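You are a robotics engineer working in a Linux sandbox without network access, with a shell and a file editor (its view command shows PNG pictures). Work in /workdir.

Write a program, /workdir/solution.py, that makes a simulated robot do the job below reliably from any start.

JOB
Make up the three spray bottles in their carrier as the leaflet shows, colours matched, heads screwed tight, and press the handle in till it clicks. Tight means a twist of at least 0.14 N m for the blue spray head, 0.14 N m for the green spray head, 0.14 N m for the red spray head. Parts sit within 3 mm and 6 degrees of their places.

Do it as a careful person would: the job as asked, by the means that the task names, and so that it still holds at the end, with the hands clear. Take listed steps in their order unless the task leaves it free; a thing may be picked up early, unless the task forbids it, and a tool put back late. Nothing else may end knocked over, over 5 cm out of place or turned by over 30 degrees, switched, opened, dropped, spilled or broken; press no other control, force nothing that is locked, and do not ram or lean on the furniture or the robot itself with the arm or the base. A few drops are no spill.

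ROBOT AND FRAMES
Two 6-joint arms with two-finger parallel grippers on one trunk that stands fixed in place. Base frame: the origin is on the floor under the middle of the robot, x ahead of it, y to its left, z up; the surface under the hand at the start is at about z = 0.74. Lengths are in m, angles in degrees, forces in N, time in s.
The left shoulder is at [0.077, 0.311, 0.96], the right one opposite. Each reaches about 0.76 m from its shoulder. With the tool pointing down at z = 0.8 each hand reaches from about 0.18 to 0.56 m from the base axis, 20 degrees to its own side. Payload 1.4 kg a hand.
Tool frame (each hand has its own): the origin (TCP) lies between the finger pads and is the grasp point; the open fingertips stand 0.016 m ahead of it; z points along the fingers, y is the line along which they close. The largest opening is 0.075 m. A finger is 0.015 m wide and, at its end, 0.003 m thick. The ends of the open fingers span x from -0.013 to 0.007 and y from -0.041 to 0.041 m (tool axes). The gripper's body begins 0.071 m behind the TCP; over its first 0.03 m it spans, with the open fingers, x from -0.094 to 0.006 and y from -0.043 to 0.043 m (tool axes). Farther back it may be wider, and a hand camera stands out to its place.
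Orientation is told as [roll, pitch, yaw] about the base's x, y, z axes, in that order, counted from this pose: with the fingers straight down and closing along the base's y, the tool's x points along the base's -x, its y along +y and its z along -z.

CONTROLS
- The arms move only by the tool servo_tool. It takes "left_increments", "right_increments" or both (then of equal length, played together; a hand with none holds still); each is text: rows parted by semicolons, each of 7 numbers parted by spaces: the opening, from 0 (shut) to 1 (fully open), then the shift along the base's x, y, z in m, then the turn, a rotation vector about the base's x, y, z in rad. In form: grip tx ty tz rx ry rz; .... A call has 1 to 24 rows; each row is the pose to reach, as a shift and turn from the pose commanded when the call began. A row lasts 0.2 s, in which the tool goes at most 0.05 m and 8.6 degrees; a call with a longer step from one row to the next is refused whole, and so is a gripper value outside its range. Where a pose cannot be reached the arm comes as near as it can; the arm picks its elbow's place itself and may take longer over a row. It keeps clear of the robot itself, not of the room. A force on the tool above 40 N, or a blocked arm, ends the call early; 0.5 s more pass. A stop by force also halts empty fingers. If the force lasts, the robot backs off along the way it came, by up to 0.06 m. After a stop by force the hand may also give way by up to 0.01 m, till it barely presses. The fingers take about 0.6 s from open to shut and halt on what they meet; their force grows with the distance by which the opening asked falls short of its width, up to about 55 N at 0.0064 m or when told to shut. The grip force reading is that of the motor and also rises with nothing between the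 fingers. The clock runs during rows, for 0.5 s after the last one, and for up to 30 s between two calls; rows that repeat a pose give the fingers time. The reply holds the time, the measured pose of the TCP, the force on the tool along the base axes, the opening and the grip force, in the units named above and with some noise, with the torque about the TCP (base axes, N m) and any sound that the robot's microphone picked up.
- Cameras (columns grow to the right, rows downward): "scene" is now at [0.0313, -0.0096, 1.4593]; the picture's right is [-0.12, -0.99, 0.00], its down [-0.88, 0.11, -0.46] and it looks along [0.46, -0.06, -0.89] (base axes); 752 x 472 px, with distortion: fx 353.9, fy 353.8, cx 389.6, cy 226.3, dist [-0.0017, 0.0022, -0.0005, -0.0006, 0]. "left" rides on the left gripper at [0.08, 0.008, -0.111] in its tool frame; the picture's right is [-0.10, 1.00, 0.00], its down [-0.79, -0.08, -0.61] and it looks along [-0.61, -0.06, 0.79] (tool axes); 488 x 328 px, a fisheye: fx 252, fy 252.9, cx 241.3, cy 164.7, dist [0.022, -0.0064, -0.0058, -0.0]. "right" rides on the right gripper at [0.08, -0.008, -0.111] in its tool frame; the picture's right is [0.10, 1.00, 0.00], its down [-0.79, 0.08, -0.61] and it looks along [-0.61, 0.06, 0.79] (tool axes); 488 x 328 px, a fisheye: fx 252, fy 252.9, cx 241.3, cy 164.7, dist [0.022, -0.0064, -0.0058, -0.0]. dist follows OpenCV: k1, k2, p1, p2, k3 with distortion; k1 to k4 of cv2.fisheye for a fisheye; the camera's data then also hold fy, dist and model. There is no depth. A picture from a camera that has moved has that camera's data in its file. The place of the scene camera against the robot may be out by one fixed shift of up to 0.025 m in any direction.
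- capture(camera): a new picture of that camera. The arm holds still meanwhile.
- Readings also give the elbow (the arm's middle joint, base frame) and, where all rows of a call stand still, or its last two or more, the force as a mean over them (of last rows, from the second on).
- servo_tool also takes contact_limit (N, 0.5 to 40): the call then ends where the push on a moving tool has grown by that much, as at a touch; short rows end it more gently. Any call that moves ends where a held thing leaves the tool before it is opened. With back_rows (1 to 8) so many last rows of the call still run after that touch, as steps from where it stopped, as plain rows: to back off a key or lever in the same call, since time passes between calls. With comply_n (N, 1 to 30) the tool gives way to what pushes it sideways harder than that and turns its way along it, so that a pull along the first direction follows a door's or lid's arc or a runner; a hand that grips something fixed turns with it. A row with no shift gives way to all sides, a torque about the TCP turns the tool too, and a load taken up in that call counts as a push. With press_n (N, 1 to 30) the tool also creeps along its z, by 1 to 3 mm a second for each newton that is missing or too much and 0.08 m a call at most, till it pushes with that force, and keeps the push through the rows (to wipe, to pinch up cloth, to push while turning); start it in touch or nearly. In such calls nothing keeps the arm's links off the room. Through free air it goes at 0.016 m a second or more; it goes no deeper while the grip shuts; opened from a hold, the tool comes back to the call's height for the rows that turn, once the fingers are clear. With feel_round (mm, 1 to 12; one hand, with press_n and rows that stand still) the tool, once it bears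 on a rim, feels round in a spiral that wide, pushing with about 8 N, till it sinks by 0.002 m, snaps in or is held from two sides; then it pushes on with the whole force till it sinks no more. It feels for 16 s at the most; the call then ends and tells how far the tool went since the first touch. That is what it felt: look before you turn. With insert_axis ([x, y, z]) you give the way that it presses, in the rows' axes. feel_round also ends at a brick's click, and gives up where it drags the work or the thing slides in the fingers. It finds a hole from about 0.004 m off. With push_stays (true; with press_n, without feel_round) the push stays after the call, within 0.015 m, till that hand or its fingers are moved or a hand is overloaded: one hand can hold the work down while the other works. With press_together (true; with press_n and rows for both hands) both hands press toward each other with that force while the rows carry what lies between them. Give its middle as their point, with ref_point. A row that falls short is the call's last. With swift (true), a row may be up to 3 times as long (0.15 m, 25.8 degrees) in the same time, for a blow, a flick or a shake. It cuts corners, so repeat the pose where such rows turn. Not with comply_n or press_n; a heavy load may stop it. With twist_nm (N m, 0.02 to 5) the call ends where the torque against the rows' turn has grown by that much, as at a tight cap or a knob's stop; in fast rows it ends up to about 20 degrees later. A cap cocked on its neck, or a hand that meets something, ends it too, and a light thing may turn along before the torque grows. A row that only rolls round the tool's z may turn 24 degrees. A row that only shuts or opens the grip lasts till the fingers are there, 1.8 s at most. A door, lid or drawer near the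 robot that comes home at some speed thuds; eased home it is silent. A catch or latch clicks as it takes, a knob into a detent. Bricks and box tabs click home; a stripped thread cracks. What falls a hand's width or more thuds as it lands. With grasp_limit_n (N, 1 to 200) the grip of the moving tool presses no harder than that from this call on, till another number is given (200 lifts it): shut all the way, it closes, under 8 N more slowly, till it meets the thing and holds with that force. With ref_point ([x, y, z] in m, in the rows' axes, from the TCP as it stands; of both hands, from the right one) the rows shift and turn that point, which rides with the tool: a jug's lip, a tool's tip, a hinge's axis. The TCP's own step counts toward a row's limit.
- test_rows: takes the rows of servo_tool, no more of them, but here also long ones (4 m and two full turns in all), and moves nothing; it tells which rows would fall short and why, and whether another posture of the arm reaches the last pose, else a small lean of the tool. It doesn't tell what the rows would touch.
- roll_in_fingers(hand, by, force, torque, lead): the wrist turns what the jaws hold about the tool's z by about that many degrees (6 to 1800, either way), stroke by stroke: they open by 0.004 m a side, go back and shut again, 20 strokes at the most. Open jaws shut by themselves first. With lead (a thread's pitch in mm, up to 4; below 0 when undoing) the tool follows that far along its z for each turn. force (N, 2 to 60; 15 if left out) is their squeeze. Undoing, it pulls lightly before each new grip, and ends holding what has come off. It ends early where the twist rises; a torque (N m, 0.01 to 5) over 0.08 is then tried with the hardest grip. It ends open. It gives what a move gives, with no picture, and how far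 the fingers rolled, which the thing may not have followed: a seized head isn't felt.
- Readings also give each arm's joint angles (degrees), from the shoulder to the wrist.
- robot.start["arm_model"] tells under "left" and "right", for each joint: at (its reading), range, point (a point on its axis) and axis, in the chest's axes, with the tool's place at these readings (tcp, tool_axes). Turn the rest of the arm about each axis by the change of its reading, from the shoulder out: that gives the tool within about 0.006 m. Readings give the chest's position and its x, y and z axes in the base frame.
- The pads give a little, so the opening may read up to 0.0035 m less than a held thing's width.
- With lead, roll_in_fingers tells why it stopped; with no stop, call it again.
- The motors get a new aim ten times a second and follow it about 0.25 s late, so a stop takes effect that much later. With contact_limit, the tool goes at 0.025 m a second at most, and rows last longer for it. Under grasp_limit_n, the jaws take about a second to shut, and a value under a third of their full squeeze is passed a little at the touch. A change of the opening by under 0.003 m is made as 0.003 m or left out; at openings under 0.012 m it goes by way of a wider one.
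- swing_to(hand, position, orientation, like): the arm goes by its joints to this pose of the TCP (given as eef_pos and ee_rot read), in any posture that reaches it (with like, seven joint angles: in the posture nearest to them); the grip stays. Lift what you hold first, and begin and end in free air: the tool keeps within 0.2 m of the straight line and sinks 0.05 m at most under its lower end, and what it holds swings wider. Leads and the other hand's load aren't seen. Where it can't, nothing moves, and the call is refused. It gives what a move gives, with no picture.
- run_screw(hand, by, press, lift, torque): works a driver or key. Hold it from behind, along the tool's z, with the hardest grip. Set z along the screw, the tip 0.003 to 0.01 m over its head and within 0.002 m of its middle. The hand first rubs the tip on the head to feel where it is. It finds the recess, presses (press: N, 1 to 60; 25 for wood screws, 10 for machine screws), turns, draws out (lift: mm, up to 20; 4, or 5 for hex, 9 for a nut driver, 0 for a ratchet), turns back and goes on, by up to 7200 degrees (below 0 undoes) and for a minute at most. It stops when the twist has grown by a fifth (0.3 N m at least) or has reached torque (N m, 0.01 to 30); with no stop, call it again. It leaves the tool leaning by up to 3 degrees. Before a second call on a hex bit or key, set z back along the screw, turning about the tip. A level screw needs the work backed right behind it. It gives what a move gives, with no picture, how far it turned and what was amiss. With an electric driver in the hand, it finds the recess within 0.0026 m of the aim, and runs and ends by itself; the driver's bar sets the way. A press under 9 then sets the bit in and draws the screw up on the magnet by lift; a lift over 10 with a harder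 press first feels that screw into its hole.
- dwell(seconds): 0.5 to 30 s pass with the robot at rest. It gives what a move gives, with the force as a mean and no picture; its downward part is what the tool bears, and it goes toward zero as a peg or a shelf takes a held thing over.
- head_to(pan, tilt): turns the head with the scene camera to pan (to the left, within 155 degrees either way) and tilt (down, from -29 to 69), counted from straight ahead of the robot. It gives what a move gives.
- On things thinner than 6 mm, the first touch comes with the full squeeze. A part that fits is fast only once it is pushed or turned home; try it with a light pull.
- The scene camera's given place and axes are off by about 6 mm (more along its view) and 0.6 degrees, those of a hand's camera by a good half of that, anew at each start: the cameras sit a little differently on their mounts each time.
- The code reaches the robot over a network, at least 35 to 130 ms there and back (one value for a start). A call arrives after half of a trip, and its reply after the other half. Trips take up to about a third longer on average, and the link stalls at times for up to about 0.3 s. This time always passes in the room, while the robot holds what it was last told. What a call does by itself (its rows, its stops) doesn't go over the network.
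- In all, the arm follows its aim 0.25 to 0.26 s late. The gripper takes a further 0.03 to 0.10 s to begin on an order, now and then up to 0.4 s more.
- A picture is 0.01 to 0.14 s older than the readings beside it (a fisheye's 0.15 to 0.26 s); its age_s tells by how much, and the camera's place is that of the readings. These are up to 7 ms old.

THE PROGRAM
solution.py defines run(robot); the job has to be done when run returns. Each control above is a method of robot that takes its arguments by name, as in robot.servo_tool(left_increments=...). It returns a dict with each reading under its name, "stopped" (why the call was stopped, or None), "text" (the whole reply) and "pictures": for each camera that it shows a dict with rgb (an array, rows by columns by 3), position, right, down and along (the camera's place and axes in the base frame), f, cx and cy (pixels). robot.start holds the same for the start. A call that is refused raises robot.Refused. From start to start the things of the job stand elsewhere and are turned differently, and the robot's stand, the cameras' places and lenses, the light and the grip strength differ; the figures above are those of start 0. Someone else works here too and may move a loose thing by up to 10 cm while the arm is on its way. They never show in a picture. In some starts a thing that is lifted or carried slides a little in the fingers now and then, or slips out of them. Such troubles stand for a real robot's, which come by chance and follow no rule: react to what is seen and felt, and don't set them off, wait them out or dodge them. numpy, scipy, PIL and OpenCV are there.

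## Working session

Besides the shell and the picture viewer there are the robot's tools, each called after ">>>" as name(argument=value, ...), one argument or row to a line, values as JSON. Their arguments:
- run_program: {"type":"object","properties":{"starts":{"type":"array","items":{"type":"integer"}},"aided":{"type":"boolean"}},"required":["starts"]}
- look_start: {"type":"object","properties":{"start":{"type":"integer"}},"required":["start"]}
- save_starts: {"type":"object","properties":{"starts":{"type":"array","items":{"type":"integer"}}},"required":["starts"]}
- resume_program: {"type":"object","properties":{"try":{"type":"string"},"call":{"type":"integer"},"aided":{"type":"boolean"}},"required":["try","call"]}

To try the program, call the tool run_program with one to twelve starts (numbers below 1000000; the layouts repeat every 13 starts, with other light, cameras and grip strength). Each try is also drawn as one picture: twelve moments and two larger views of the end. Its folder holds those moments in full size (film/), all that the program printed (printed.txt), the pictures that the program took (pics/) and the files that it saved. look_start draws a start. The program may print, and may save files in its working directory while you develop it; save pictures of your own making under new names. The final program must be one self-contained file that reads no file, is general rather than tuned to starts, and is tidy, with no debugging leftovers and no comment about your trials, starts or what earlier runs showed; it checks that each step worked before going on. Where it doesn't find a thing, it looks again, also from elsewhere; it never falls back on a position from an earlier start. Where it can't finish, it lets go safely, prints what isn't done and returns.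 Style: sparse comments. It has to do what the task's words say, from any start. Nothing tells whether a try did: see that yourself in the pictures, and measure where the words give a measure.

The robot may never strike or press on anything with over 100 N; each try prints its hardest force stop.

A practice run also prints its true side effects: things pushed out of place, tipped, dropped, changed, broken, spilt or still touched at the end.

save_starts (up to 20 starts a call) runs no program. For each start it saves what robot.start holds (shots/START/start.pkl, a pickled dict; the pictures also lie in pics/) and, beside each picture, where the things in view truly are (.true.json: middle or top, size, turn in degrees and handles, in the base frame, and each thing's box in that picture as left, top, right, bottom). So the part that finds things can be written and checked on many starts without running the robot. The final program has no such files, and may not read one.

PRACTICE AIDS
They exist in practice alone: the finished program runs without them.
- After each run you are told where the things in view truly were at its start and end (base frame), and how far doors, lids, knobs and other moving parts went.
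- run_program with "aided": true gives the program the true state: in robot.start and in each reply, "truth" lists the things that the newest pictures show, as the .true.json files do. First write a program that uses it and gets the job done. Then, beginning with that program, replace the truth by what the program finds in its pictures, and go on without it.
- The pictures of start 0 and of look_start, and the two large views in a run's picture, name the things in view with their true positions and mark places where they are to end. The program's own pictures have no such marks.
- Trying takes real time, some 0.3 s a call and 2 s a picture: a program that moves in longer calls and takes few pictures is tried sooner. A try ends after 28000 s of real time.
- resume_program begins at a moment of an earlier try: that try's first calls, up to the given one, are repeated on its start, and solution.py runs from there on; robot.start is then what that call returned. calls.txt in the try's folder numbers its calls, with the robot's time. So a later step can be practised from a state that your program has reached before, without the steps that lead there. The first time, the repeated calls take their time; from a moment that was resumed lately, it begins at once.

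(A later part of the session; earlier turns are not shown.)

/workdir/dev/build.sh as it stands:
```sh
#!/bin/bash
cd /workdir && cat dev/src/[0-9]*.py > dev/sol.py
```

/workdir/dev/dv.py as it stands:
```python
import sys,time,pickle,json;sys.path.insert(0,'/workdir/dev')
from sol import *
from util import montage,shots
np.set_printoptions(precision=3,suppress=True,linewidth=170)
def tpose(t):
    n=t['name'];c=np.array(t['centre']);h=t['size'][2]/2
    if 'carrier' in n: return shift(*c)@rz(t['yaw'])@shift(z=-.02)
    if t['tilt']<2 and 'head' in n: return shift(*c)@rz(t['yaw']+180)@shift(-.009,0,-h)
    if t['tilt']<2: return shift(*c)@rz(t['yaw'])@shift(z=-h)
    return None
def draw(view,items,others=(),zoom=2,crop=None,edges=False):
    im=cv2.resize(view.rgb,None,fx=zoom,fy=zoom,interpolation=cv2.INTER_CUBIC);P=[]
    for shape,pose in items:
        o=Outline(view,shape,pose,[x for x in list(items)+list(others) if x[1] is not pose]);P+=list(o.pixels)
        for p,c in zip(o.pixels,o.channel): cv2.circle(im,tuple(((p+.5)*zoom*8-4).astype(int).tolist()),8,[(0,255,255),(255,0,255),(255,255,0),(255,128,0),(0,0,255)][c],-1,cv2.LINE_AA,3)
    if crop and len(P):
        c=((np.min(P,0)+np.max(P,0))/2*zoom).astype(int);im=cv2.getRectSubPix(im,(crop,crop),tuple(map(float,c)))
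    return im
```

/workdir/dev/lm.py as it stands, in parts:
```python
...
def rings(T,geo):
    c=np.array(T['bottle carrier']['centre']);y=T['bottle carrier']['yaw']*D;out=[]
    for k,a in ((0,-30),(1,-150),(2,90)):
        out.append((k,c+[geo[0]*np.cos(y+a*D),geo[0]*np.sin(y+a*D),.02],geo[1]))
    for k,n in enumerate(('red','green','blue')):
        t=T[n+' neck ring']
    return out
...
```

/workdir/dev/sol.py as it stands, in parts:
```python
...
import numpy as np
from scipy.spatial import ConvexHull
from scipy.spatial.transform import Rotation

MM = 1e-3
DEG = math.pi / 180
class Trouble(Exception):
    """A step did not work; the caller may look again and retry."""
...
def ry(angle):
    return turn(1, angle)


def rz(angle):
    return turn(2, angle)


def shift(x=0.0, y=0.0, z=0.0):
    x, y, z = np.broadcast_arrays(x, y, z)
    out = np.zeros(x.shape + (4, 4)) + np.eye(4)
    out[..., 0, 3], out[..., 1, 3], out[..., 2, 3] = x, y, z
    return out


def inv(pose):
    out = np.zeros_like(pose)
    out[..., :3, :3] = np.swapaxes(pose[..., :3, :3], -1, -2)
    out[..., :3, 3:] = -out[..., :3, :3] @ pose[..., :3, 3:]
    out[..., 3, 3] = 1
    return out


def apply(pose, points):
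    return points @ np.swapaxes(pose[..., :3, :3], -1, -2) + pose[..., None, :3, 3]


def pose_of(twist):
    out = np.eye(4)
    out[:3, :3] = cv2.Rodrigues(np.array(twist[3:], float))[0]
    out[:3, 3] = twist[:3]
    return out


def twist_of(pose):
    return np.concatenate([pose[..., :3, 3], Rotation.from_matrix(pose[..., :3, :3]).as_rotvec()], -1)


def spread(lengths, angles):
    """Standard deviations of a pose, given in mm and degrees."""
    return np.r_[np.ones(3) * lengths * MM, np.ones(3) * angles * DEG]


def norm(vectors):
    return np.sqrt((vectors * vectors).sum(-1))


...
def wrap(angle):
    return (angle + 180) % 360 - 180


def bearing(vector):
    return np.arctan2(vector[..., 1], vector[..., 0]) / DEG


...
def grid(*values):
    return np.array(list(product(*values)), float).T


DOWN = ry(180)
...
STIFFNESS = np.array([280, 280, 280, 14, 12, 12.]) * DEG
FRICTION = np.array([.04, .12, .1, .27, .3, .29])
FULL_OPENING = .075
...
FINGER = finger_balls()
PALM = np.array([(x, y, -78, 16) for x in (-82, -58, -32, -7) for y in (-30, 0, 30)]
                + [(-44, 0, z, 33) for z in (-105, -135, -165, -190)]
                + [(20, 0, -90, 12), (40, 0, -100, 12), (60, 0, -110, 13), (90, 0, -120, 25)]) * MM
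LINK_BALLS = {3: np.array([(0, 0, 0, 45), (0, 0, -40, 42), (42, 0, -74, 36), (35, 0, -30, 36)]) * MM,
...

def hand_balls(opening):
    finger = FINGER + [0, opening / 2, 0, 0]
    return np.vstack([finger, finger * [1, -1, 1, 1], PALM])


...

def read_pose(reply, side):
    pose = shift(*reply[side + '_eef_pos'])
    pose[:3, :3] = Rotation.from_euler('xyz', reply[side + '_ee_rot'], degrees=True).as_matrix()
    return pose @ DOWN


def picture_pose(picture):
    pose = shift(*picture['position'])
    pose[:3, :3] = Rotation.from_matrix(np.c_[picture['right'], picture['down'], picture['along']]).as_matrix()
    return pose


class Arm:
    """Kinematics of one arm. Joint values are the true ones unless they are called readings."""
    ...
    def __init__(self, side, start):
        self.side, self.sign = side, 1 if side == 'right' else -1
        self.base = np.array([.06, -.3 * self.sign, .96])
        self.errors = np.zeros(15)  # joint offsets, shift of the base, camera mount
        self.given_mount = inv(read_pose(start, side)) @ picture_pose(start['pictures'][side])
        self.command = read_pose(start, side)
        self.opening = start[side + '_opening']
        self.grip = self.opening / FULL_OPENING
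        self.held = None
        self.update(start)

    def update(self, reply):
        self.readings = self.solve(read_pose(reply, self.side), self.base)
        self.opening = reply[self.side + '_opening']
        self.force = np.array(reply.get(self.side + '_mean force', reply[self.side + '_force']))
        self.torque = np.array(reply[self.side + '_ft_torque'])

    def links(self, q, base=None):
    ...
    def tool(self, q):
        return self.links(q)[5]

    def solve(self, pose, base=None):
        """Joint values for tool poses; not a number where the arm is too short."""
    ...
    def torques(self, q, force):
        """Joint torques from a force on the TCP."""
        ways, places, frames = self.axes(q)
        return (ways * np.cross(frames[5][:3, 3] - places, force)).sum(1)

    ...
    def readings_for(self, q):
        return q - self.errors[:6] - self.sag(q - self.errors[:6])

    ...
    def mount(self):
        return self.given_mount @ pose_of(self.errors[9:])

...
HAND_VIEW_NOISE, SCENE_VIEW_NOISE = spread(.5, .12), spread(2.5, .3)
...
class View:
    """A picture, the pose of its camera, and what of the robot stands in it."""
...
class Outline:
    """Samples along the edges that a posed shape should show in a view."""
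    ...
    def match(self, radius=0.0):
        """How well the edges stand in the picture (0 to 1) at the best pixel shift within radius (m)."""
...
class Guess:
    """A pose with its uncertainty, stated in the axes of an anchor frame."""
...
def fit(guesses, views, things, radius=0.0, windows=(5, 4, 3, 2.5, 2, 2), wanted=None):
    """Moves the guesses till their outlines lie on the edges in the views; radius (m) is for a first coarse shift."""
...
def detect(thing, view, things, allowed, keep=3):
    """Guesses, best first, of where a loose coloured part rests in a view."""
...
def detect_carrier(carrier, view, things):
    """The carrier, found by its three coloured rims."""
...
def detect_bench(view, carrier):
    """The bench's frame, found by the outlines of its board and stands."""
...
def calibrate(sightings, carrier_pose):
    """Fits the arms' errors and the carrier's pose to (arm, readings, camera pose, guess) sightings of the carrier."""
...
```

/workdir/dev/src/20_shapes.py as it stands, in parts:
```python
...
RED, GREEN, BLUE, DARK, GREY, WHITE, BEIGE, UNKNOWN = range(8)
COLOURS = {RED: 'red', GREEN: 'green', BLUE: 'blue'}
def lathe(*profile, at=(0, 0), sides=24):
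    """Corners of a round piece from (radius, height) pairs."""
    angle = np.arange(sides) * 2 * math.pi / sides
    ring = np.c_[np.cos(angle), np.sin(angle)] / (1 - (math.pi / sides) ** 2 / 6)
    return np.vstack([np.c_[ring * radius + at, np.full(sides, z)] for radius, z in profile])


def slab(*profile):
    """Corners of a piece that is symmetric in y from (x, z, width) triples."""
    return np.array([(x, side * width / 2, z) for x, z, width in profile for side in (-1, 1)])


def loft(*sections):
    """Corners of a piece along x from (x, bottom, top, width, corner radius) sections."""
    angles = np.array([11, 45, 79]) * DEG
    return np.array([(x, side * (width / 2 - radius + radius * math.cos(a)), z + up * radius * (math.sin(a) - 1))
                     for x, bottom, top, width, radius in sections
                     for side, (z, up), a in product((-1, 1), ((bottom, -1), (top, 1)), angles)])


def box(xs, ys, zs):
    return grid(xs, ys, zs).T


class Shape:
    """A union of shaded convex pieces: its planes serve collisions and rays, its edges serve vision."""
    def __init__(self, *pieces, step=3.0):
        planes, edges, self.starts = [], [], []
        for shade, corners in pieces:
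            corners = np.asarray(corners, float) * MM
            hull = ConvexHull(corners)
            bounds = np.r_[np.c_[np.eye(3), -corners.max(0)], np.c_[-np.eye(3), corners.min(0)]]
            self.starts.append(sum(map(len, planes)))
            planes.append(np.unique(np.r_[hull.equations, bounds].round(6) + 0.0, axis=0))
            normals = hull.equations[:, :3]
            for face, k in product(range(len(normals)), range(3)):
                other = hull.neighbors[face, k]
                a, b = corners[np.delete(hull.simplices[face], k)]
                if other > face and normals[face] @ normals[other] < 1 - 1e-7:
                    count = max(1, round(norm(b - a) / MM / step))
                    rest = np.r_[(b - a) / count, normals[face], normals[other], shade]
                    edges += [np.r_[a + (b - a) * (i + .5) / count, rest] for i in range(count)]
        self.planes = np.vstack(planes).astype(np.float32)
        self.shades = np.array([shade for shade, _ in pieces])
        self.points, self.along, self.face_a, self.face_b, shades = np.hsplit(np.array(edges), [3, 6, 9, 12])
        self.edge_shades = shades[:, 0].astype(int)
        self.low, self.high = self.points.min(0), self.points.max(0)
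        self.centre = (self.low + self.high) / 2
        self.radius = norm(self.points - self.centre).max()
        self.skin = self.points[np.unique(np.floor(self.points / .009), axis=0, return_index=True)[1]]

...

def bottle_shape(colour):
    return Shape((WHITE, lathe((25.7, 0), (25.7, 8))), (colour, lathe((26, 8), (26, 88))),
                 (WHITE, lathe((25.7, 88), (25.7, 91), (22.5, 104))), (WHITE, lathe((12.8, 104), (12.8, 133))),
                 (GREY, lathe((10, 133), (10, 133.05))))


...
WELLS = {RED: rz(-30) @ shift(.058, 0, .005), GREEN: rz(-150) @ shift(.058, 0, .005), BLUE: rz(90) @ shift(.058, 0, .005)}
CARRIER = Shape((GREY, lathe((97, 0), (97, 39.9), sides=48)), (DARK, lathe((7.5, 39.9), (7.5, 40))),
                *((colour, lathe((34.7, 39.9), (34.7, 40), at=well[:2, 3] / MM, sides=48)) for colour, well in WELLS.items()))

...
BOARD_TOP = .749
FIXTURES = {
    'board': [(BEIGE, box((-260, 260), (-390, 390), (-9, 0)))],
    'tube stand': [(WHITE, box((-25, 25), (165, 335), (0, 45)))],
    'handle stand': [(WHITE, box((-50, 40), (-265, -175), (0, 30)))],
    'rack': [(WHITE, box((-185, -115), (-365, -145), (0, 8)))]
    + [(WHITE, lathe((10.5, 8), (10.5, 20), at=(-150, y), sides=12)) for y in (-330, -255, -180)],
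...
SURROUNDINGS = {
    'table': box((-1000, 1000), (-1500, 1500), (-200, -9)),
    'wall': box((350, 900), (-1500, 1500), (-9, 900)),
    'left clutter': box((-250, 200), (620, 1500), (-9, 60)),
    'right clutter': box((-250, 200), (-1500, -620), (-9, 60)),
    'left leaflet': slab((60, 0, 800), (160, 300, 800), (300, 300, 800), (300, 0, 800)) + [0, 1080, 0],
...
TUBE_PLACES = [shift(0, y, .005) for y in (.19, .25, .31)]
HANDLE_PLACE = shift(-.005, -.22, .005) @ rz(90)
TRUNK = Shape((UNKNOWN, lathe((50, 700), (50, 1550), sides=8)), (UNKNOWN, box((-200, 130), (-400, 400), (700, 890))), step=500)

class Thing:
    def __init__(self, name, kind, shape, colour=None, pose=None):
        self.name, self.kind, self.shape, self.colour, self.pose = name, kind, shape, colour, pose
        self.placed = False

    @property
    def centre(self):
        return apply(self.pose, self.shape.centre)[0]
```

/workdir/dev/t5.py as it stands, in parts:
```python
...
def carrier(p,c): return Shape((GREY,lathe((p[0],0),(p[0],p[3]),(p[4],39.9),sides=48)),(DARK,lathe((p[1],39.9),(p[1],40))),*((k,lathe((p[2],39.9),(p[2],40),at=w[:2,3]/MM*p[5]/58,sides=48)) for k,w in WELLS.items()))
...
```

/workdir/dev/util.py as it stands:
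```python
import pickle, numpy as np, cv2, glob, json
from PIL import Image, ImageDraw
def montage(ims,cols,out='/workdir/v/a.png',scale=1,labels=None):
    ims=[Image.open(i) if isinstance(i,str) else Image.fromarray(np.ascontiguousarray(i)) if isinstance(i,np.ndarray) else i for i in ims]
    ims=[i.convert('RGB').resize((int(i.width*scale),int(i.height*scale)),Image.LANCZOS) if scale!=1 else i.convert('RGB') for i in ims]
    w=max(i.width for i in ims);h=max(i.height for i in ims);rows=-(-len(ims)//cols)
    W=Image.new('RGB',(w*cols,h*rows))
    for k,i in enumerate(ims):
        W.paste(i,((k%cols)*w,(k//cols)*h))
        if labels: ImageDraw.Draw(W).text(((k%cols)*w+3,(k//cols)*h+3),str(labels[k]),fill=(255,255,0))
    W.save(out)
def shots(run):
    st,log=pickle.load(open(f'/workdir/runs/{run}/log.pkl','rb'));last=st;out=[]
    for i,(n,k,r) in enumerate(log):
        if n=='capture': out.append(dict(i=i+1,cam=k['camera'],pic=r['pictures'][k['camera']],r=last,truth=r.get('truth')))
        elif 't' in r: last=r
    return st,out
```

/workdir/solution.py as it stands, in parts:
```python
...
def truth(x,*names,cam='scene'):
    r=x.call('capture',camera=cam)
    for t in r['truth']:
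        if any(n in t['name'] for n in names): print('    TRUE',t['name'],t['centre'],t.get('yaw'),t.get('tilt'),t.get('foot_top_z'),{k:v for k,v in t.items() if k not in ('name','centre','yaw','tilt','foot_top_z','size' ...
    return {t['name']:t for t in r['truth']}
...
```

View /workdir/v/a.png

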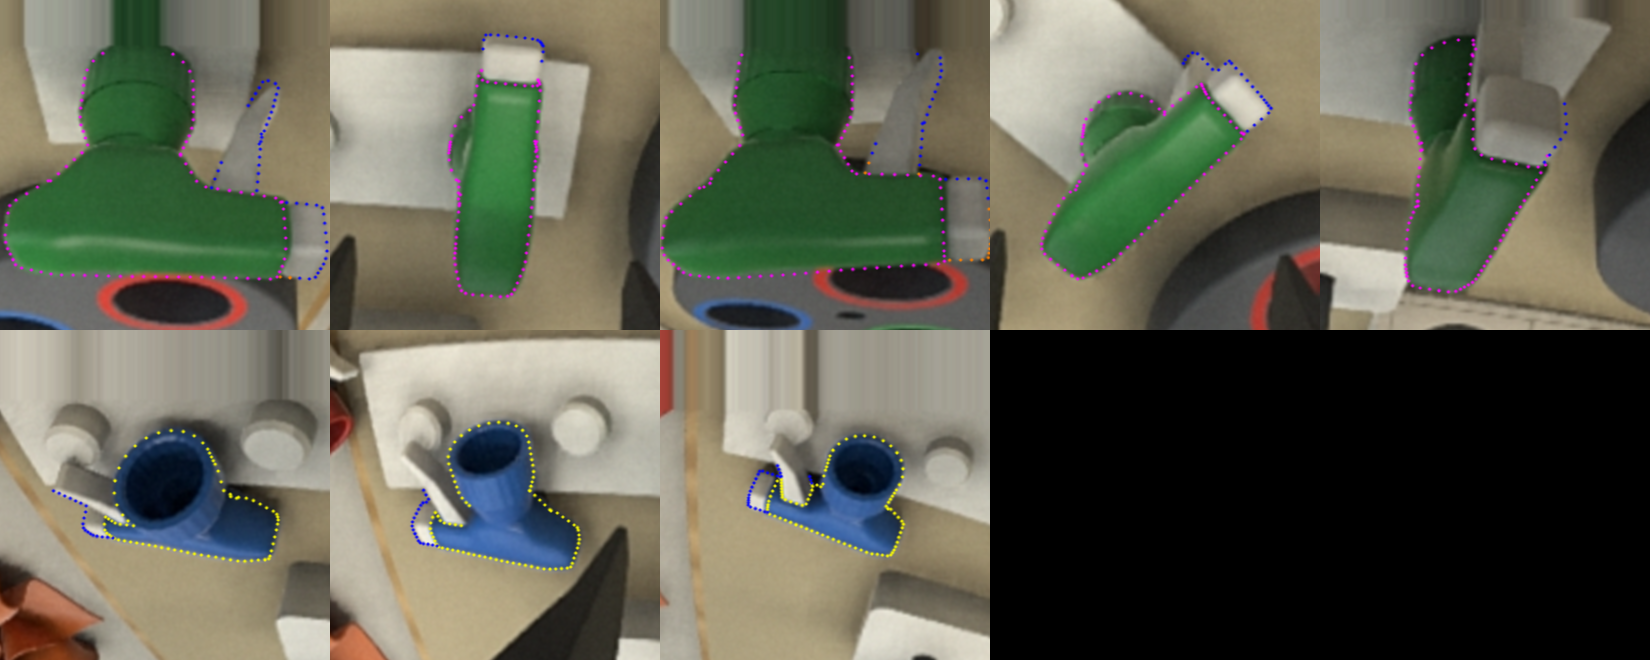

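```bash
cd /workdir && python - <<'EOF'
import re
s=open('dev/src/20_shapes.py').read()
a=s.index('def bottle_shape');b=s.index('WELLS = ')
s=s[:a]+'''def tube_pieces(z=0):
    return [(WHITE, lathe((3, z), (3, z + 112), sides=12)), (DARK, lathe((4.8, z + 112), (8.6, z + 117), (9.3, z + 122))),
            (DARK, lathe((12, z + 122), (12, z + 124.4))), (DARK, lathe((6.2, z + 124.4), (6.2, z + 137)))]


def bottle_shape(colour, with_tube=False):
    top = tube_pieces(11)[2:] if with_tube else [(GREY, lathe((9.5, 133), (9.5, 133.05)))]
    return Shape((WHITE, lathe((24.5, 0), (25.8, 10.3))), (colour, lathe((26.1, 10.3), (26.1, 88))),
                 (WHITE, lathe((25.8, 88), (25.8, 92), (22, 104.5))), (WHITE, lathe((13, 104.5), (13, 133))), *top)


def ring_shape(colour):
    outer, inner = (lathe((radius, 0), (radius, 10.6)).reshape(2, 24, 3) for radius in (19.8, 14.6))
    sectors = (np.hstack([outer[:, [i - 2, i - 1, i]], inner[:, [i - 2, i]]]).reshape(-1, 3) for i in range(0, 24, 2))
    return Shape(*((colour, corners) for corners in sectors))


def head_shape(colour):
    """The nozzle points along x; the origin is the middle of the collar's rim."""
    waist = (12.3, 29.2)
    return Shape((colour, lathe((16.9, 0), (16.7, 16.2), waist)),
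                 (colour, np.r_[lathe(waist), slab((-22.3, 44.5, 14.2), (19.4, 46.3, 12.1), (-5, 47, 23.3))]),
                 (colour, loft((-31, 50, 62.7, 18, 3.6), (-20, 42.8, 64.6, 23.2, 5.5), (-.6, 41.6, 65.6, 22.6, 7.3),
                               (39.4, 45.3, 64.7, 17.2, 4.8))),
                 (WHITE, loft((39.4, 46.6, 63.6, 16.2, 3.5), (50.3, 46.6, 63.6, 16.2, 3.5))),
                 (WHITE, slab((20.7, 45, 11.4), (33.1, 45, 11.4), (28.1, 22, 11.4), (35.8, 22, 11.4))),
                 (WHITE, slab((28.1, 22, 11.4), (35.8, 22, 11.4), (38.3, .4, 11.4), (42.6, 2.4, 11.4))))


TUBE = Shape(*tube_pieces())
HANDLE = Shape((DARK, lathe((7.1, 0), (7.1, 205))),
               (DARK, lathe((9.3, -41.5), (10.8, -39.5), (10.8, 39.5), (9.3, 41.5))[:, ::-1] + [0, 0, 210]))
'''+s[b:]
s=s.replace("(GREY, lathe((97, 0), (97, 39.9), sides=48)), (DARK, lathe((7.5, 39.9), (7.5, 40)))","(GREY, lathe((97, 0), (97, 38), (95, 39.9), sides=48)), (DARK, lathe((7.2, 39.9), (7.2, 40)))").replace('(34.7, 39.9), (34.7, 40)','(34.6, 39.9), (34.6, 40)')
s=s.replace("box((-50, 40), (-265, -175), (0, 30))","box((-49, 41), (-265, -175), (0, 30))").replace("box((-25, 25), (165, 335), (0, 45))","box((-25, 25), (165, 340), (0, 45))")
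a=s.index('class Thing')
s=s[:a]+'''class Thing:
    def __init__(self, name, kind, shape, colour=None, pose=None):
        self.name, self.kind, self.shape, self.colour, self.pose = name, kind, shape, colour, pose
        self.seat = None
        self.riders = []

    @property
    def centre(self):
        return apply(self.pose, self.shape.centre)[0]

    def move(self, pose):
        for rider in self.riders:
            rider.move(pose @ inv(self.pose) @ rider.pose)
        self.pose = pose
'''
open('dev/src/20_shapes.py','w').write(s)
s=open('dev/src/30_arms.py').read()
a=s.index('def hand_balls');b=s.index('def read_pose')
s=s[:a]+'''HAND = np.vstack([FINGER, FINGER * [1, -1, 1, 1], PALM])
JAW_SIDE = np.r_[np.ones(len(FINGER)), -np.ones(len(FINGER)), np.zeros(len(PALM))]


def hand_balls(opening):
    """Balls (x, y, z, radius) that fill the gripper."""
    return HAND + np.asarray(opening)[..., None, None] * JAW_SIDE[:, None] * [0, .5, 0, 0]


def moved(pose, balls):
    centres = apply(pose, balls[..., :3])
    return np.concatenate([centres, np.broadcast_to(balls[..., 3:], centres.shape[:-1] + (1,))], -1)


'''+s[b:]
s=s.replace("for y in (-30, 0, 30)]","for y in (-31, 0, 31)]").replace("(x, y, -78, 16)","(x, y, -80, 18)").replace("(90, 0, -120, 25)","(90, 0, -120, 28)").replace("(-44, 0, z, 33)","(-44, 0, z, 36)")
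s=s.replace("        self.held = None\n","        self.held, self.hold = None, None  # the thing in the fingers and its pose in the tool's frame\n        self.lag = np.zeros(6)\n        self.way = np.zeros(6)\n")
s=s.replace("self.grip = self.opening / FULL_OPENING","self.jaws = self.opening")
open('dev/src/30_arms.py','w').write(s)
EOF
cat > dev/src/50_planning.py <<'EOF'


# ---------------------------------------------------------------- clearance and routes

def clearance(balls, things, cap=.03):
    """The least gap between each set of balls and the things, up to cap."""
    flat = balls.reshape(-1, 4)
    x, y, z, radius = np.ascontiguousarray(flat.T)
    gap, reach = np.full(len(flat), cap), radius + cap
    for thing in things:
        corners = apply(thing.pose, thing.shape.corners)
        low, high = corners.min(0), corners.max(0)
        near = np.flatnonzero((z - reach < high[2]) & (y + reach > low[1]) & (y - reach < high[1])
                              & (x + reach > low[0]) & (x - reach < high[0]))
        for part in np.split(near, range(8000, len(near), 8000)) if len(near) else ():
            distance = thing.shape.distance(apply(inv(thing.pose), flat[part, :3]))
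            gap[part] = np.minimum(gap[part], distance - radius[part])
    return gap.reshape(balls.shape[:-1]).min(-1)


def separation(balls, others):
    """The least gap between each set of balls and one other set."""
    flat = balls.reshape((-1,) + balls.shape[-2:])
    gaps = [(cdist(one[:, :3], others[:, :3]) - one[:, 3:] - others[:, 3]).min() for one in flat]
    return np.array(gaps).reshape(balls.shape[:-2])


def skin_balls(thing):
    return np.c_[thing.shape.skin, np.full(len(thing.shape.skin), MM)]


def travel(a, b):
    return norm((a - b) * [1.3, 1, 1, .7, .7, .5])


def find_route(arm, goal, gap_at, margin):
    """Joint waypoints from where the arm is to goal; gap_at rates joint values."""
    ends = np.array([arm.q, goal])
    end_tools, end_gaps = arm.tool(ends), gap_at(ends)

    def free(path):
        tools = arm.tool(path)[:, None]
        away = norm(tools[..., :3, 3] - end_tools[:, :3, 3]) + .05 * norm(tools[..., :3, 0] - end_tools[:, :3, 0])
        return gap_at(path) >= np.minimum(margin, (np.minimum(end_gaps - .0015, end_gaps * .7) + .15 * away).min(1))

    def passable(a, b):
        return free(np.linspace(a, b, 3 + int(travel(a, b) / 1.3))[1:-1]).all()

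    if passable(*ends):
        return ends
    rng = np.random.default_rng(0)
    tools = arm.tool(np.linspace(*ends, 5))
    lifted = [arm.solve(shift(z=up) @ tools @ shift(z=-back)) for up, back in product((0, .04, .09, .15), (0, .04, .1))]
    scattered = ends[0] + rng.random((200, 1)) * (goal - ends[0]) + rng.normal(size=(200, 6)) * [15, 20, 20, 25, 20, 25]
    nodes = np.vstack(lifted[1:] + [np.linspace(*ends, 3) * [1, 0, 0, 0, 1, 1] + PARK * [0, 1, 1, 1, 0, 0], scattered])
    nodes = nodes[arm.freedom(nodes) > 1]
    nodes = np.vstack([ends, nodes[free(nodes)][:90]])
    lengths = travel(nodes[:, None], nodes) + 5
    lengths[0, 1] = lengths[1, 0] = np.inf
    checked = set()
    for _ in range(400):
        previous = dijkstra(lengths, indices=1, return_predecessors=True)[1]
        if previous[0] < 0:
            break
        chain = [0]
        while chain[-1] != 1:
            chain.append(previous[chain[-1]])
        for a, b in zip(chain, chain[1:]):
            if (a, b) not in checked and not passable(nodes[a], nodes[b]):
                lengths[a, b] = lengths[b, a] = np.inf
                break
            checked.add((a, b))
        else:
            return nodes[chain]
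    return None


def rate(arm, tools, opening, things, load=None):
    """Cost of tool paths (path, waypoint, 4, 4); infinite where out of reach or in collision."""
    q = arm.solve(tools)
    freedom = arm.freedom(q).min(1)
    smooth = (np.nan_to_num(abs(np.diff(q, axis=1))) < 60).all((1, 2))
    good = np.flatnonzero((freedom > 2.5) & smooth)
    opening = np.broadcast_to(opening, len(tools))
    gap = np.full(len(tools), .02)
    for step in range(tools.shape[1]):
        if len(good):
            gap[good] = np.minimum(gap[good], clearance(arm.balls(q[good, step], opening[good]), things, .02))
            if load is not None:
                gap[good] = np.minimum(gap[good], load(good, step))
            good = good[gap[good] > .001]
    cost = np.full(len(tools), np.inf)
    cost[good] = 2.5 * np.exp(-gap[good] / .005) + 1.5 * np.exp(-freedom[good] / 8)
    return cost


def viewpoints(arm, target, distances):
    """Joint values from which the hand's camera looks at a point, past the fingertips."""
    yaw, tilt, roll, distance = grid(range(-80, 81, 20), range(-15, 91, 15), range(-90, 91, 45), distances)
    aim = arm.mount[:3, 3] + distance[:, None] * [-math.sin(22 * DEG), 0, math.cos(22 * DEG)]
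    q = arm.solve(shift(*target) @ rz(bearing(target - arm.base) + yaw) @ ry(-tilt) @ DOWN @ rz(roll) @ shift(*-aim.T))
    return q[arm.freedom(q) > 6]


def telling_views(arm, q, carrier_pose, count):
    """Of these joint values, those whose views of the carrier say most about the arm's errors, in a short tour."""
    def seen(errors):
        camera = shift(*errors[6:9]) @ arm.tool(q + errors[:6]) @ arm.mount @ pose_of(errors[9:])
        return inv(camera) @ carrier_pose

    plain = seen(np.zeros(15))
    size = np.maximum(norm(plain[:, :3, 3]) / .25, 1)[:, None, None]
    jacobian = np.stack([twist_of(inv(plain) @ seen(step)) for step in np.diag(Arm.ERRORS) * .01], -1) * 100
    jacobian /= spread(.8, .25)[:, None] * size
    information, chosen = np.eye(15), []
    for _ in range(count):
        totals = information + np.swapaxes(jacobian, 1, 2) @ jacobian
        doubt = np.einsum('nij,ij->n', np.linalg.inv(totals), 1e-3 * np.diag([0] * 9 + [8e3] * 3 + [0] * 3)
                          + np.einsum('nki,nkj->ij', jacobian, jacobian) / len(q) / 20)
        doubt[chosen] = np.inf
        chosen.append(np.argmin(doubt))
        information = totals[chosen[-1]]
    tour = [arm.q]
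    while chosen:
        tour.append(q[chosen.pop(np.argmin(travel(q[chosen], tour[-1])))])
    return tour[1:]
EOF
cat > dev/src/60_cell.py <<'EOF'


# ---------------------------------------------------------------- moving and looking

PARK = np.array([-50, -22, 100, 82, 90, -20.])
HEAD_AIM = (0, 56)


class Cell:
    """The robot and what it knows of the things round it."""

    def __init__(self, robot):
        self.robot = robot
        self.arms = [Arm(side, robot.start) for side in ('left', 'right')]
        self.things = [Thing('trunk', 'fixture', TRUNK, pose=np.eye(4))]
        self.scene_error = np.eye(4)
        self.heard = ''

    def other(self, arm):
        return self.arms[arm is self.arms[0]]

    def known(self, *skipped):
        return [t for t in self.things if t.pose is not None and t not in skipped]

    def resting(self, *skipped):
        return self.known(*skipped, *(arm.held for arm in self.arms))

    def call(self, name, **options):
        try:
            reply = getattr(self.robot, name)(**options)
        except self.robot.Refused as refusal:
            raise Trouble(f'{name} was refused: {refusal}')
        self.heard += str(reply.get('heard', ''))
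        for arm in self.arms if 't' in reply else ():
            arm.update(reply)
            if arm.held:
                arm.held.pose = arm.pose @ arm.hold
        return reply

    def send(self, arm, aims, **options):
        """Plays joint aims (as readings), one a row. Returns why the arm stopped short, if it did."""
        poses = arm.links(np.array(aims), arm.base)[5]
        while len(poses):
            count = len(poses) if len(poses) <= 24 and np.ptp(np.array(aims)[:, 5]) < 120 else 16
            part, poses = poses[:count], poses[count:]
            turns = Rotation.from_matrix(part[:, :3, :3] @ arm.command[:3, :3].T).as_rotvec()
            rows = np.c_[np.full(len(part), min(1, arm.jaws / FULL_OPENING)), part[:, :3, 3] - arm.command[:3, 3], turns]
            text = '; '.join(' '.join(f'{value:.5f}' for value in row) for row in rows)
            reply = self.call('servo_tool', **{arm.side + '_increments': text}, **options)
            arm.command = part[-1]
            stop = reply['stopped'] or next((key for key in reply if 'out of reach' in key), None)
            if stop:
                arm.command = read_pose(reply, arm.side)
                return stop
        return None

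    def follow(self, arm, path, pace=1.0, rest=2, push=None, **options):
        """Runs along a path of joint values, leading each joint by its friction; push is the force meant on the TCP."""
        path = np.vstack([np.linspace(a, b, 2 + int(travel(a, b) / 2))[:-1] for a, b in zip(path, path[1:])] + [path[-1]])
        tools = arm.tool(path)
        effort = np.maximum(norm(np.diff(tools[:, :3, 3], axis=0)) / .044,
                            Rotation.from_matrix(tools[1:, :3, :3] @ np.swapaxes(tools[:-1, :3, :3], 1, 2)).magnitude() / .13)
        effort = np.r_[0, np.cumsum(np.maximum(effort, abs(np.diff(path, axis=0)).max(1) / 12) + 1e-9)] / pace
        speeds = np.ones(1)
        while speeds.sum() < effort[-1]:
            rank = np.arange(len(speeds) + 1)
            speeds = np.minimum(1, np.minimum(.5 * (rank + 1), .3 * (len(rank) - rank)))
        marks = np.cumsum(speeds) / speeds.sum() * effort[-1]
        steps = np.array([np.interp(marks, effort, column) for column in path.T]).T
        aims, last = [], path[0]
        for q in steps:
            moving = abs(q - last) > .04
            way = np.where(moving, np.sign(q - last), arm.way)
            arm.lag, arm.way, last = arm.lag + FRICTION * (way - arm.way), way, np.where(moving, q, last)
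            aims.append(arm.readings_for(q) + arm.lag - (0 if push is None else arm.torques(q, push) / STIFFNESS))
        stop = self.send(arm, aims + aims[-1:] * rest, **options)
        if stop:
            arm.lag, arm.way = np.zeros(6), np.zeros(6)
        elif push is None and rest:
            arm.lag = np.clip(aims[-1] - arm.readings, -1.2, 1.2)
        return stop

    def gap_at(self, arm, q, opening, skipped=()):
        other = self.other(arm)
        balls, others = arm.balls(q, opening), other.balls(other.q, other.opening)
        if arm.held:
            balls = np.concatenate([balls, moved(arm.tool(q) @ arm.hold, skin_balls(arm.held))], -2)
        gap = clearance(balls, [t for t in self.known(arm.held) if t not in skipped])
        near = (cdist(balls[:, ::5, :3].reshape(-1, 3), others[::4, :3]).reshape(len(q), -1) < .16).any(1)
        gap[near] = np.minimum(gap[near], separation(balls[near], others))
        return gap

    def go(self, arm, goal, opening=None, rest=2, margins=(.018, .007)):
        """Moves through free air to these joint values."""
        if opening is not None and not arm.held:
            arm.jaws = opening
        width = max(arm.jaws, arm.opening) if arm.held or opening is None else opening
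        for margin in margins:
            path = find_route(arm, goal, lambda q: self.gap_at(arm, q, width), margin)
            if path is not None:
                arm.lag = FRICTION * arm.way
                stop = self.follow(arm, path, .8 if arm.held else 1, rest)
                if stop:
                    raise Trouble(f'the {arm.side} arm stopped on its way: {stop}')
                return
        raise Trouble(f'the {arm.side} arm has no free way')

    def slide(self, arm, goal, pace=.3, **options):
        """Moves the tool in a straight line. Returns why it stopped short, if it did."""
        start = arm.pose
        change = twist_of(inv(start) @ goal)
        count = 2 + int(norm(change[:3]) / .01 + norm(change[3:]) / .06)
        path = arm.solve(np.array([start @ pose_of(change * part) for part in np.linspace(0, 1, count)]))
        if (arm.freedom(path[1:]) < min(-1.5, arm.freedom(path[0]))).any() or abs(np.diff(path, axis=0)).max() > 30:
            raise Trouble(f'the {arm.side} hand cannot reach that far')
        return self.follow(arm, path, pace, **options)

    def settle(self, arm, goal, point=None, tolerance=.0005):
        """Brings the tool to a pose, and with care a point (base frame) that is to ride with it."""
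        point = goal[:3, 3] if point is None else point
        local = apply(inv(goal), point)
        for attempt in range(5):
            miss = point - apply(arm.pose, local)[0]
            turned = norm(twist_of(inv(arm.pose) @ goal)[3:]) / DEG
            if norm(miss) < tolerance and turned < .7:
                break
            stop = self.slide(arm, goal if turned > .5 else shift(*miss) @ arm.pose)
            if stop:
                raise Trouble(f'the {arm.side} hand met something: {stop}')

    def set_jaws(self, arm, opening, force=None):
        arm.jaws = opening
        options = {} if force is None else {'grasp_limit_n': force}
        self.send(arm, [arm.solve(arm.command, arm.base)] * (4 if force else 2), **options)

    def park(self, *arms):
        for arm in arms:
            if travel(arm.q, PARK) > 8:
                self.go(arm, PARK, None if arm.held else FULL_OPENING, rest=0)

    def snap(self, arm=None):
        """A view from a hand's camera, or from the scene camera."""
        name = arm.side if arm else 'scene'
        picture = self.call('capture', camera=name)['pictures'][name]
        balls = np.vstack([each.balls(each.q, each.opening) for each in self.arms])
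        if arm:
            return View(picture, arm.pose @ arm.mount, HAND_VIEW_NOISE, balls)
        return View(picture, self.scene_error @ picture_pose(picture), SCENE_VIEW_NOISE, balls)
EOF
cat > dev/src/70_survey.py <<'EOF'


# ---------------------------------------------------------------- finding things

class Survey(Cell):
    """Finds the bench, the carrier and the parts, and keeps track of them."""

    def __init__(self, robot):
        super().__init__(robot)
        self.bench = None
        self.carrier = Thing('carrier', 'carrier', CARRIER)
        self.bottles, self.heads, self.rings = (
            {colour: Thing(f'{word} {kind}', kind, build(colour), colour) for colour, word in COLOURS.items()}
            for kind, build in (('bottle', bottle_shape), ('head', head_shape), ('ring', ring_shape)))
        self.tubes = [Thing(f'dip tube {i + 1}', 'tube', TUBE) for i in range(3)]
        self.handle = Thing('handle', 'handle', HANDLE)
        self.coloured = [*self.bottles.values(), *self.heads.values(), *self.rings.values()]
        self.fixtures = [Thing(name, 'fixture', Shape(*pieces, step=6)) for name, pieces in FIXTURES.items()]
        self.fixtures += [Thing(name, 'fixture', Shape((UNKNOWN, corners), step=500)) for name, corners in SURROUNDINGS.items()]
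        self.things += [self.carrier, *self.coloured, *self.tubes, self.handle, *self.fixtures]

    def on_bench(self, place):
        depth, across, _ = apply(inv(self.bench), place)[0]
        return -.36 < depth < .27 and -.62 < across < .6 and (depth < .075 or abs(across - .03) > .2)

    def first_look(self):
        for arm in self.arms:
            stop = self.follow(arm, np.array([arm.q, np.r_[arm.q[0], PARK[1:4], arm.q[4:]], PARK]), rest=0)
            if stop:
                raise Trouble(f'the {arm.side} arm could not draw back: {stop}')
        for pan, tilt in (HEAD_AIM, (0, 48), (-15, 56), (15, 56), (0, 64)):
            self.call('head_to', pan=pan, tilt=tilt)
            self.call('dwell', seconds=.5)
            self.scene_error = np.eye(4)
            view = self.snap()
            guess = detect_carrier(self.carrier, view, [])
            if guess and guess.score > .6:
                level = shift(*guess.pose[:3, 3]) @ rz(bearing(guess.pose[:3, 0]))
                pose = fit([Guess(self.carrier, level, spread(30, (.01, .01, 5)))], [view], [], .01)[0].pose
                self.scene_error = shift(z=BOARD_TOP - pose[2, 3])
                self.carrier.pose, view.pose = self.scene_error @ pose, self.scene_error @ view.pose
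                if self.find_bench(view):
                    return view
        raise Trouble('the carrier and its bench were not found')

    def find_bench(self, view):
        guess = detect_bench(view, self.carrier)
        self.bench = shift(*guess.pose[:2, 3], BOARD_TOP) @ rz(bearing(guess.pose[:3, 0]))
        for fixture in self.fixtures:
            fixture.pose = self.bench
        for thing, place in zip(self.tubes + [self.handle], TUBE_PLACES + [HANDLE_PLACE]):
            thing.pose = self.bench @ place
        return guess.score > .5

    def calibrate_arms(self):
        """Learns how far the readings of each arm are off, from views of the carrier."""
        sightings, middle = [], self.carrier.pose[:3, 3] + [0, 0, .04]
        for arm in self.arms:
            q = viewpoints(arm, middle, (.24, .3, .38))
            q = q[self.gap_at(arm, q, FULL_OPENING, cap=.06) > .055]
            for goal in telling_views(arm, q, self.carrier.pose, 12):
                self.go(arm, goal, FULL_OPENING, rest=4, margins=(.05, .035))
                view = self.snap(arm)
                guess = detect_carrier(self.carrier, view, self.known())
                if guess and guess.score > .6:
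                    sightings.append((arm, arm.readings, view.pose, guess))
            self.go(arm, PARK, rest=0, margins=(.05, .035))
        misses, self.carrier.pose = calibrate(sightings, self.carrier.pose)
        return all(sum(miss < 8 for miss, seen in zip(misses, sightings) if seen[0] is arm) >= 8 for arm in self.arms)

    def align_scene(self):
        view = self.snap()
        guess = detect_carrier(self.carrier, view, [])
        if not guess or guess.score < .6:
            return False
        frame = self.carrier.pose @ shift(z=.04)
        level = shift(*guess.pose[:3, 3]) @ rz(bearing(guess.pose[:3, 0]))
        pose = fit([Guess(self.carrier, level, spread(30, (.01, .01, 5)))], [view], [], .01)[0].pose
        change = self.carrier.pose @ inv(pose)
        if norm(apply(change, frame[:3, 3])[0] - frame[:3, 3]) > .03:
            return False
        self.scene_error, view.pose = change @ self.scene_error, change @ view.pose
        self.find_bench(view)
        self.scan(view)
        return True

    def scan(self, view):
        """Follows the loose coloured parts in a view, and seeks those that are missing."""
        loose = [t for t in self.coloured if t.seat is None and all(t is not arm.held for arm in self.arms)]
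        for thing in loose:
            if thing.pose is not None:
                outline = Outline(view, thing.shape, thing.pose, [(t.shape, t.pose) for t in self.known(thing)])
                if outline.share > .5 and outline.match(.006)[0] < .35:
                    thing.pose = None
        for thing in loose:
            if thing.pose is None:
                guess = self.seek(thing, view)
                thing.pose = guess and guess.pose

    def seek(self, thing, view, allowed=None):
        others = self.resting(thing)
        for guess in detect(thing, view, self.known(), allowed or self.on_bench):
            solid = [t for t in others if t.name not in ('board', 'table', 'rack')]
            if guess.score > .45 and guess.support > 15 and clearance(moved(guess.pose, skin_balls(thing)), solid) > -.009:
                return guess
        return None

    def prepare(self):
        for _ in range(3):
            self.scan(self.first_look())
            if self.calibrate_arms() and self.align_scene():
                return
            for thing in self.things[1:]:
                thing.pose = None
        raise Trouble('the arms could not be calibrated')
EOF
python - <<'EOF'
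s=open('/workdir/dev/src/60_cell.py').read()
s=s.replace("def gap_at(self, arm, q, opening, skipped=()):","def gap_at(self, arm, q, opening, skipped=(), cap=.03):").replace("if t not in skipped])\n        near","if t not in skipped], cap)\n        near").replace("lambda q: self.gap_at(arm, q, width), margin)","lambda q: self.gap_at(arm, q, width, cap=margin + .002), margin)")
open('/workdir/dev/src/60_cell.py','w').write(s)
s=open('/workdir/dev/src/20_shapes.py').read()
s=s.replace("""        self.low, self.high = self.points.min(0), self.points.max(0)
        self.centre = (self.low + self.high) / 2
        self.radius = norm(self.points - self.centre).max()
""","""        vertices = np.vstack([corners for _, corners in pieces]) * MM
        self.corners = box(*zip(vertices.min(0), vertices.max(0)))
        self.centre = self.corners.mean(0)
        self.radius = norm(vertices - self.centre).max()
""")
open('/workdir/dev/src/20_shapes.py','w').write(s)
s=open('/workdir/dev/src/10_geometry.py').read()
s=s.replace("from scipy.spatial import ConvexHull\n","from scipy.sparse.csgraph import dijkstra\nfrom scipy.spatial import ConvexHull\nfrom scipy.spatial.distance import cdist\n")
open('/workdir/dev/src/10_geometry.py','w').write(s)
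EOF
cat > dev/wrap.py <<'EOF'


# ======== development wrapper ========
import os, pickle, time, json, traceback
np.set_printoptions(precision=2, suppress=True, linewidth=200)
cv2.setNumThreads(1)
class Tap:
    def __init__(s, robot):
        s.rb = robot; s.start = robot.start; s.Refused = robot.Refused; s.n = 0; s.truth = {}; s.f = open('calls.pkl', 'wb'); s.last = None
        pickle.dump(robot.start, s.f)
    def __getattr__(s, name):
        def call(**k):
            s.n += 1
            r = getattr(s.rb, name)(**k)
            for t in r.get('truth') or []: s.truth[t['name'] + (str(t['centre']) if 'tube' in t['name'] else '')] = t
            s.last = r
            small = {a: b for a, b in r.items() if a not in ('text', 'pictures')}
            small['pictures'] = {c: {a: (cv2.imencode('.png', b)[1] if a == 'rgb' else b) for a, b in p.items()} for c, p in r.get('pictures', {}).items()}
            pickle.dump((name, k, small), s.f); s.f.flush()
            return r
        return call
def state(job):
    return dict(errors=[a.errors for a in job.arms], mounts=[a.given_mount for a in job.arms], things={t.name: (t.pose, t.seat and t.seat.name) for t in job.things}, bench=job.bench, scene=job.scene_error)
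EOF
cat > dev/e1.py <<'EOF'
def run(robot):
    tap = Tap(robot); job = Survey(tap); t0 = time.time()
    cal = globals()['calibrate']
    def spy(s, p):
        m, c = cal(s, p); print('misses', m.round(1)); return m, c
    globals()['calibrate'] = spy
    try: job.prepare()
    except Exception: traceback.print_exc()
    pickle.dump(state(job), open('state.pkl', 'wb'))
    T = {t['name'].replace('spray ', '').replace('neck ', '').replace('bottle carrier', 'carrier').replace('carrying ', ''): np.array(t['centre']) for t in tap.truth.values()}
    off = job.carrier.centre - T['carrier']
    print(tap.n, 'calls %.0fs cpu %.0f' % (time.time() - t0, time.process_time()), off * 1e3, {t.name: None if t.pose is None else round(norm(t.centre - off - T.get(t.name, 0)) * 1e3) for t in job.coloured + [job.handle]})
EOF
dev/build.sh; cat dev/sol.py dev/wrap.py dev/e1.py > solution.py; OMP_NUM_THREADS=1 python -c "
import sys;sys.path.insert(0,'dev')
from dv import *
st=pickle.load(open('shots/1/start.pkl','rb'));a=Arm('left',st);print(a.tool(PARK),a.freedom(PARK))
class R: start=st
t=time.time();j=Survey(R);print(time.time()-t)
j.carrier.pose=shift(.45,-.1,.749)
for a in j.arms:
  q=viewpoints(a,j.carrier.centre,(.24,.3,.38));print(len(q));q=q[j.gap_at(a,q,.075,cap=.06)>.055];print(len(q),time.time()-t);print(np.array(telling_views(a,q,j.carrier.pose,12)).round(0)[:6],time.time()-t)
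"; env | grep -i -E "omp|thread"
```

```text
[[-0.83  -0.513  0.22   0.172]
 [-0.457  0.85   0.262  0.456]
 [-0.321  0.117 -0.94   1.074]
 [ 0.     0.     0.     1.   ]] 6.0
0.19020771980285645
305
138 0.20703816413879395
[[ 42.  37.  84.  31.  78. -21.]
 [ 55.  47.  67.  45. 112.  45.]
 [ 44.  48.  61.  57.  95. 108.]
 [ 47.  60.  38.  71. 100.  85.]
 [ 71.  57.  54.  65. 135.  -6.]
 [ 53.  53.  54.  60.  97. -64.]] 0.2214508056640625
427
276 0.231217622756958
[[-13.  44.  92.  60.  31. -19.]
 [ 12.  39.  79.  64.  60. -96.]
 [ 40.  49.  62.  76. 104. -66.]
 [ 38.  55.  49.  81. 104. -23.]
 [ 15.  53.  55.  79.  76.  67.]
 [ 14.  45.  67.  73.  76. 111.]] 0.2565162181854248
```

```bash
cd /workdir && sed -i 's/PARK = np.array(\[-50, -22, 100, 82, 90, -20.\])/PARK = np.array([-50, -20, 108, 68, 90, -20.])/' dev/src/60_cell.py && dev/build.sh && cat dev/sol.py dev/wrap.py dev/e1.py > solution.py
```

```text
(no output)
```

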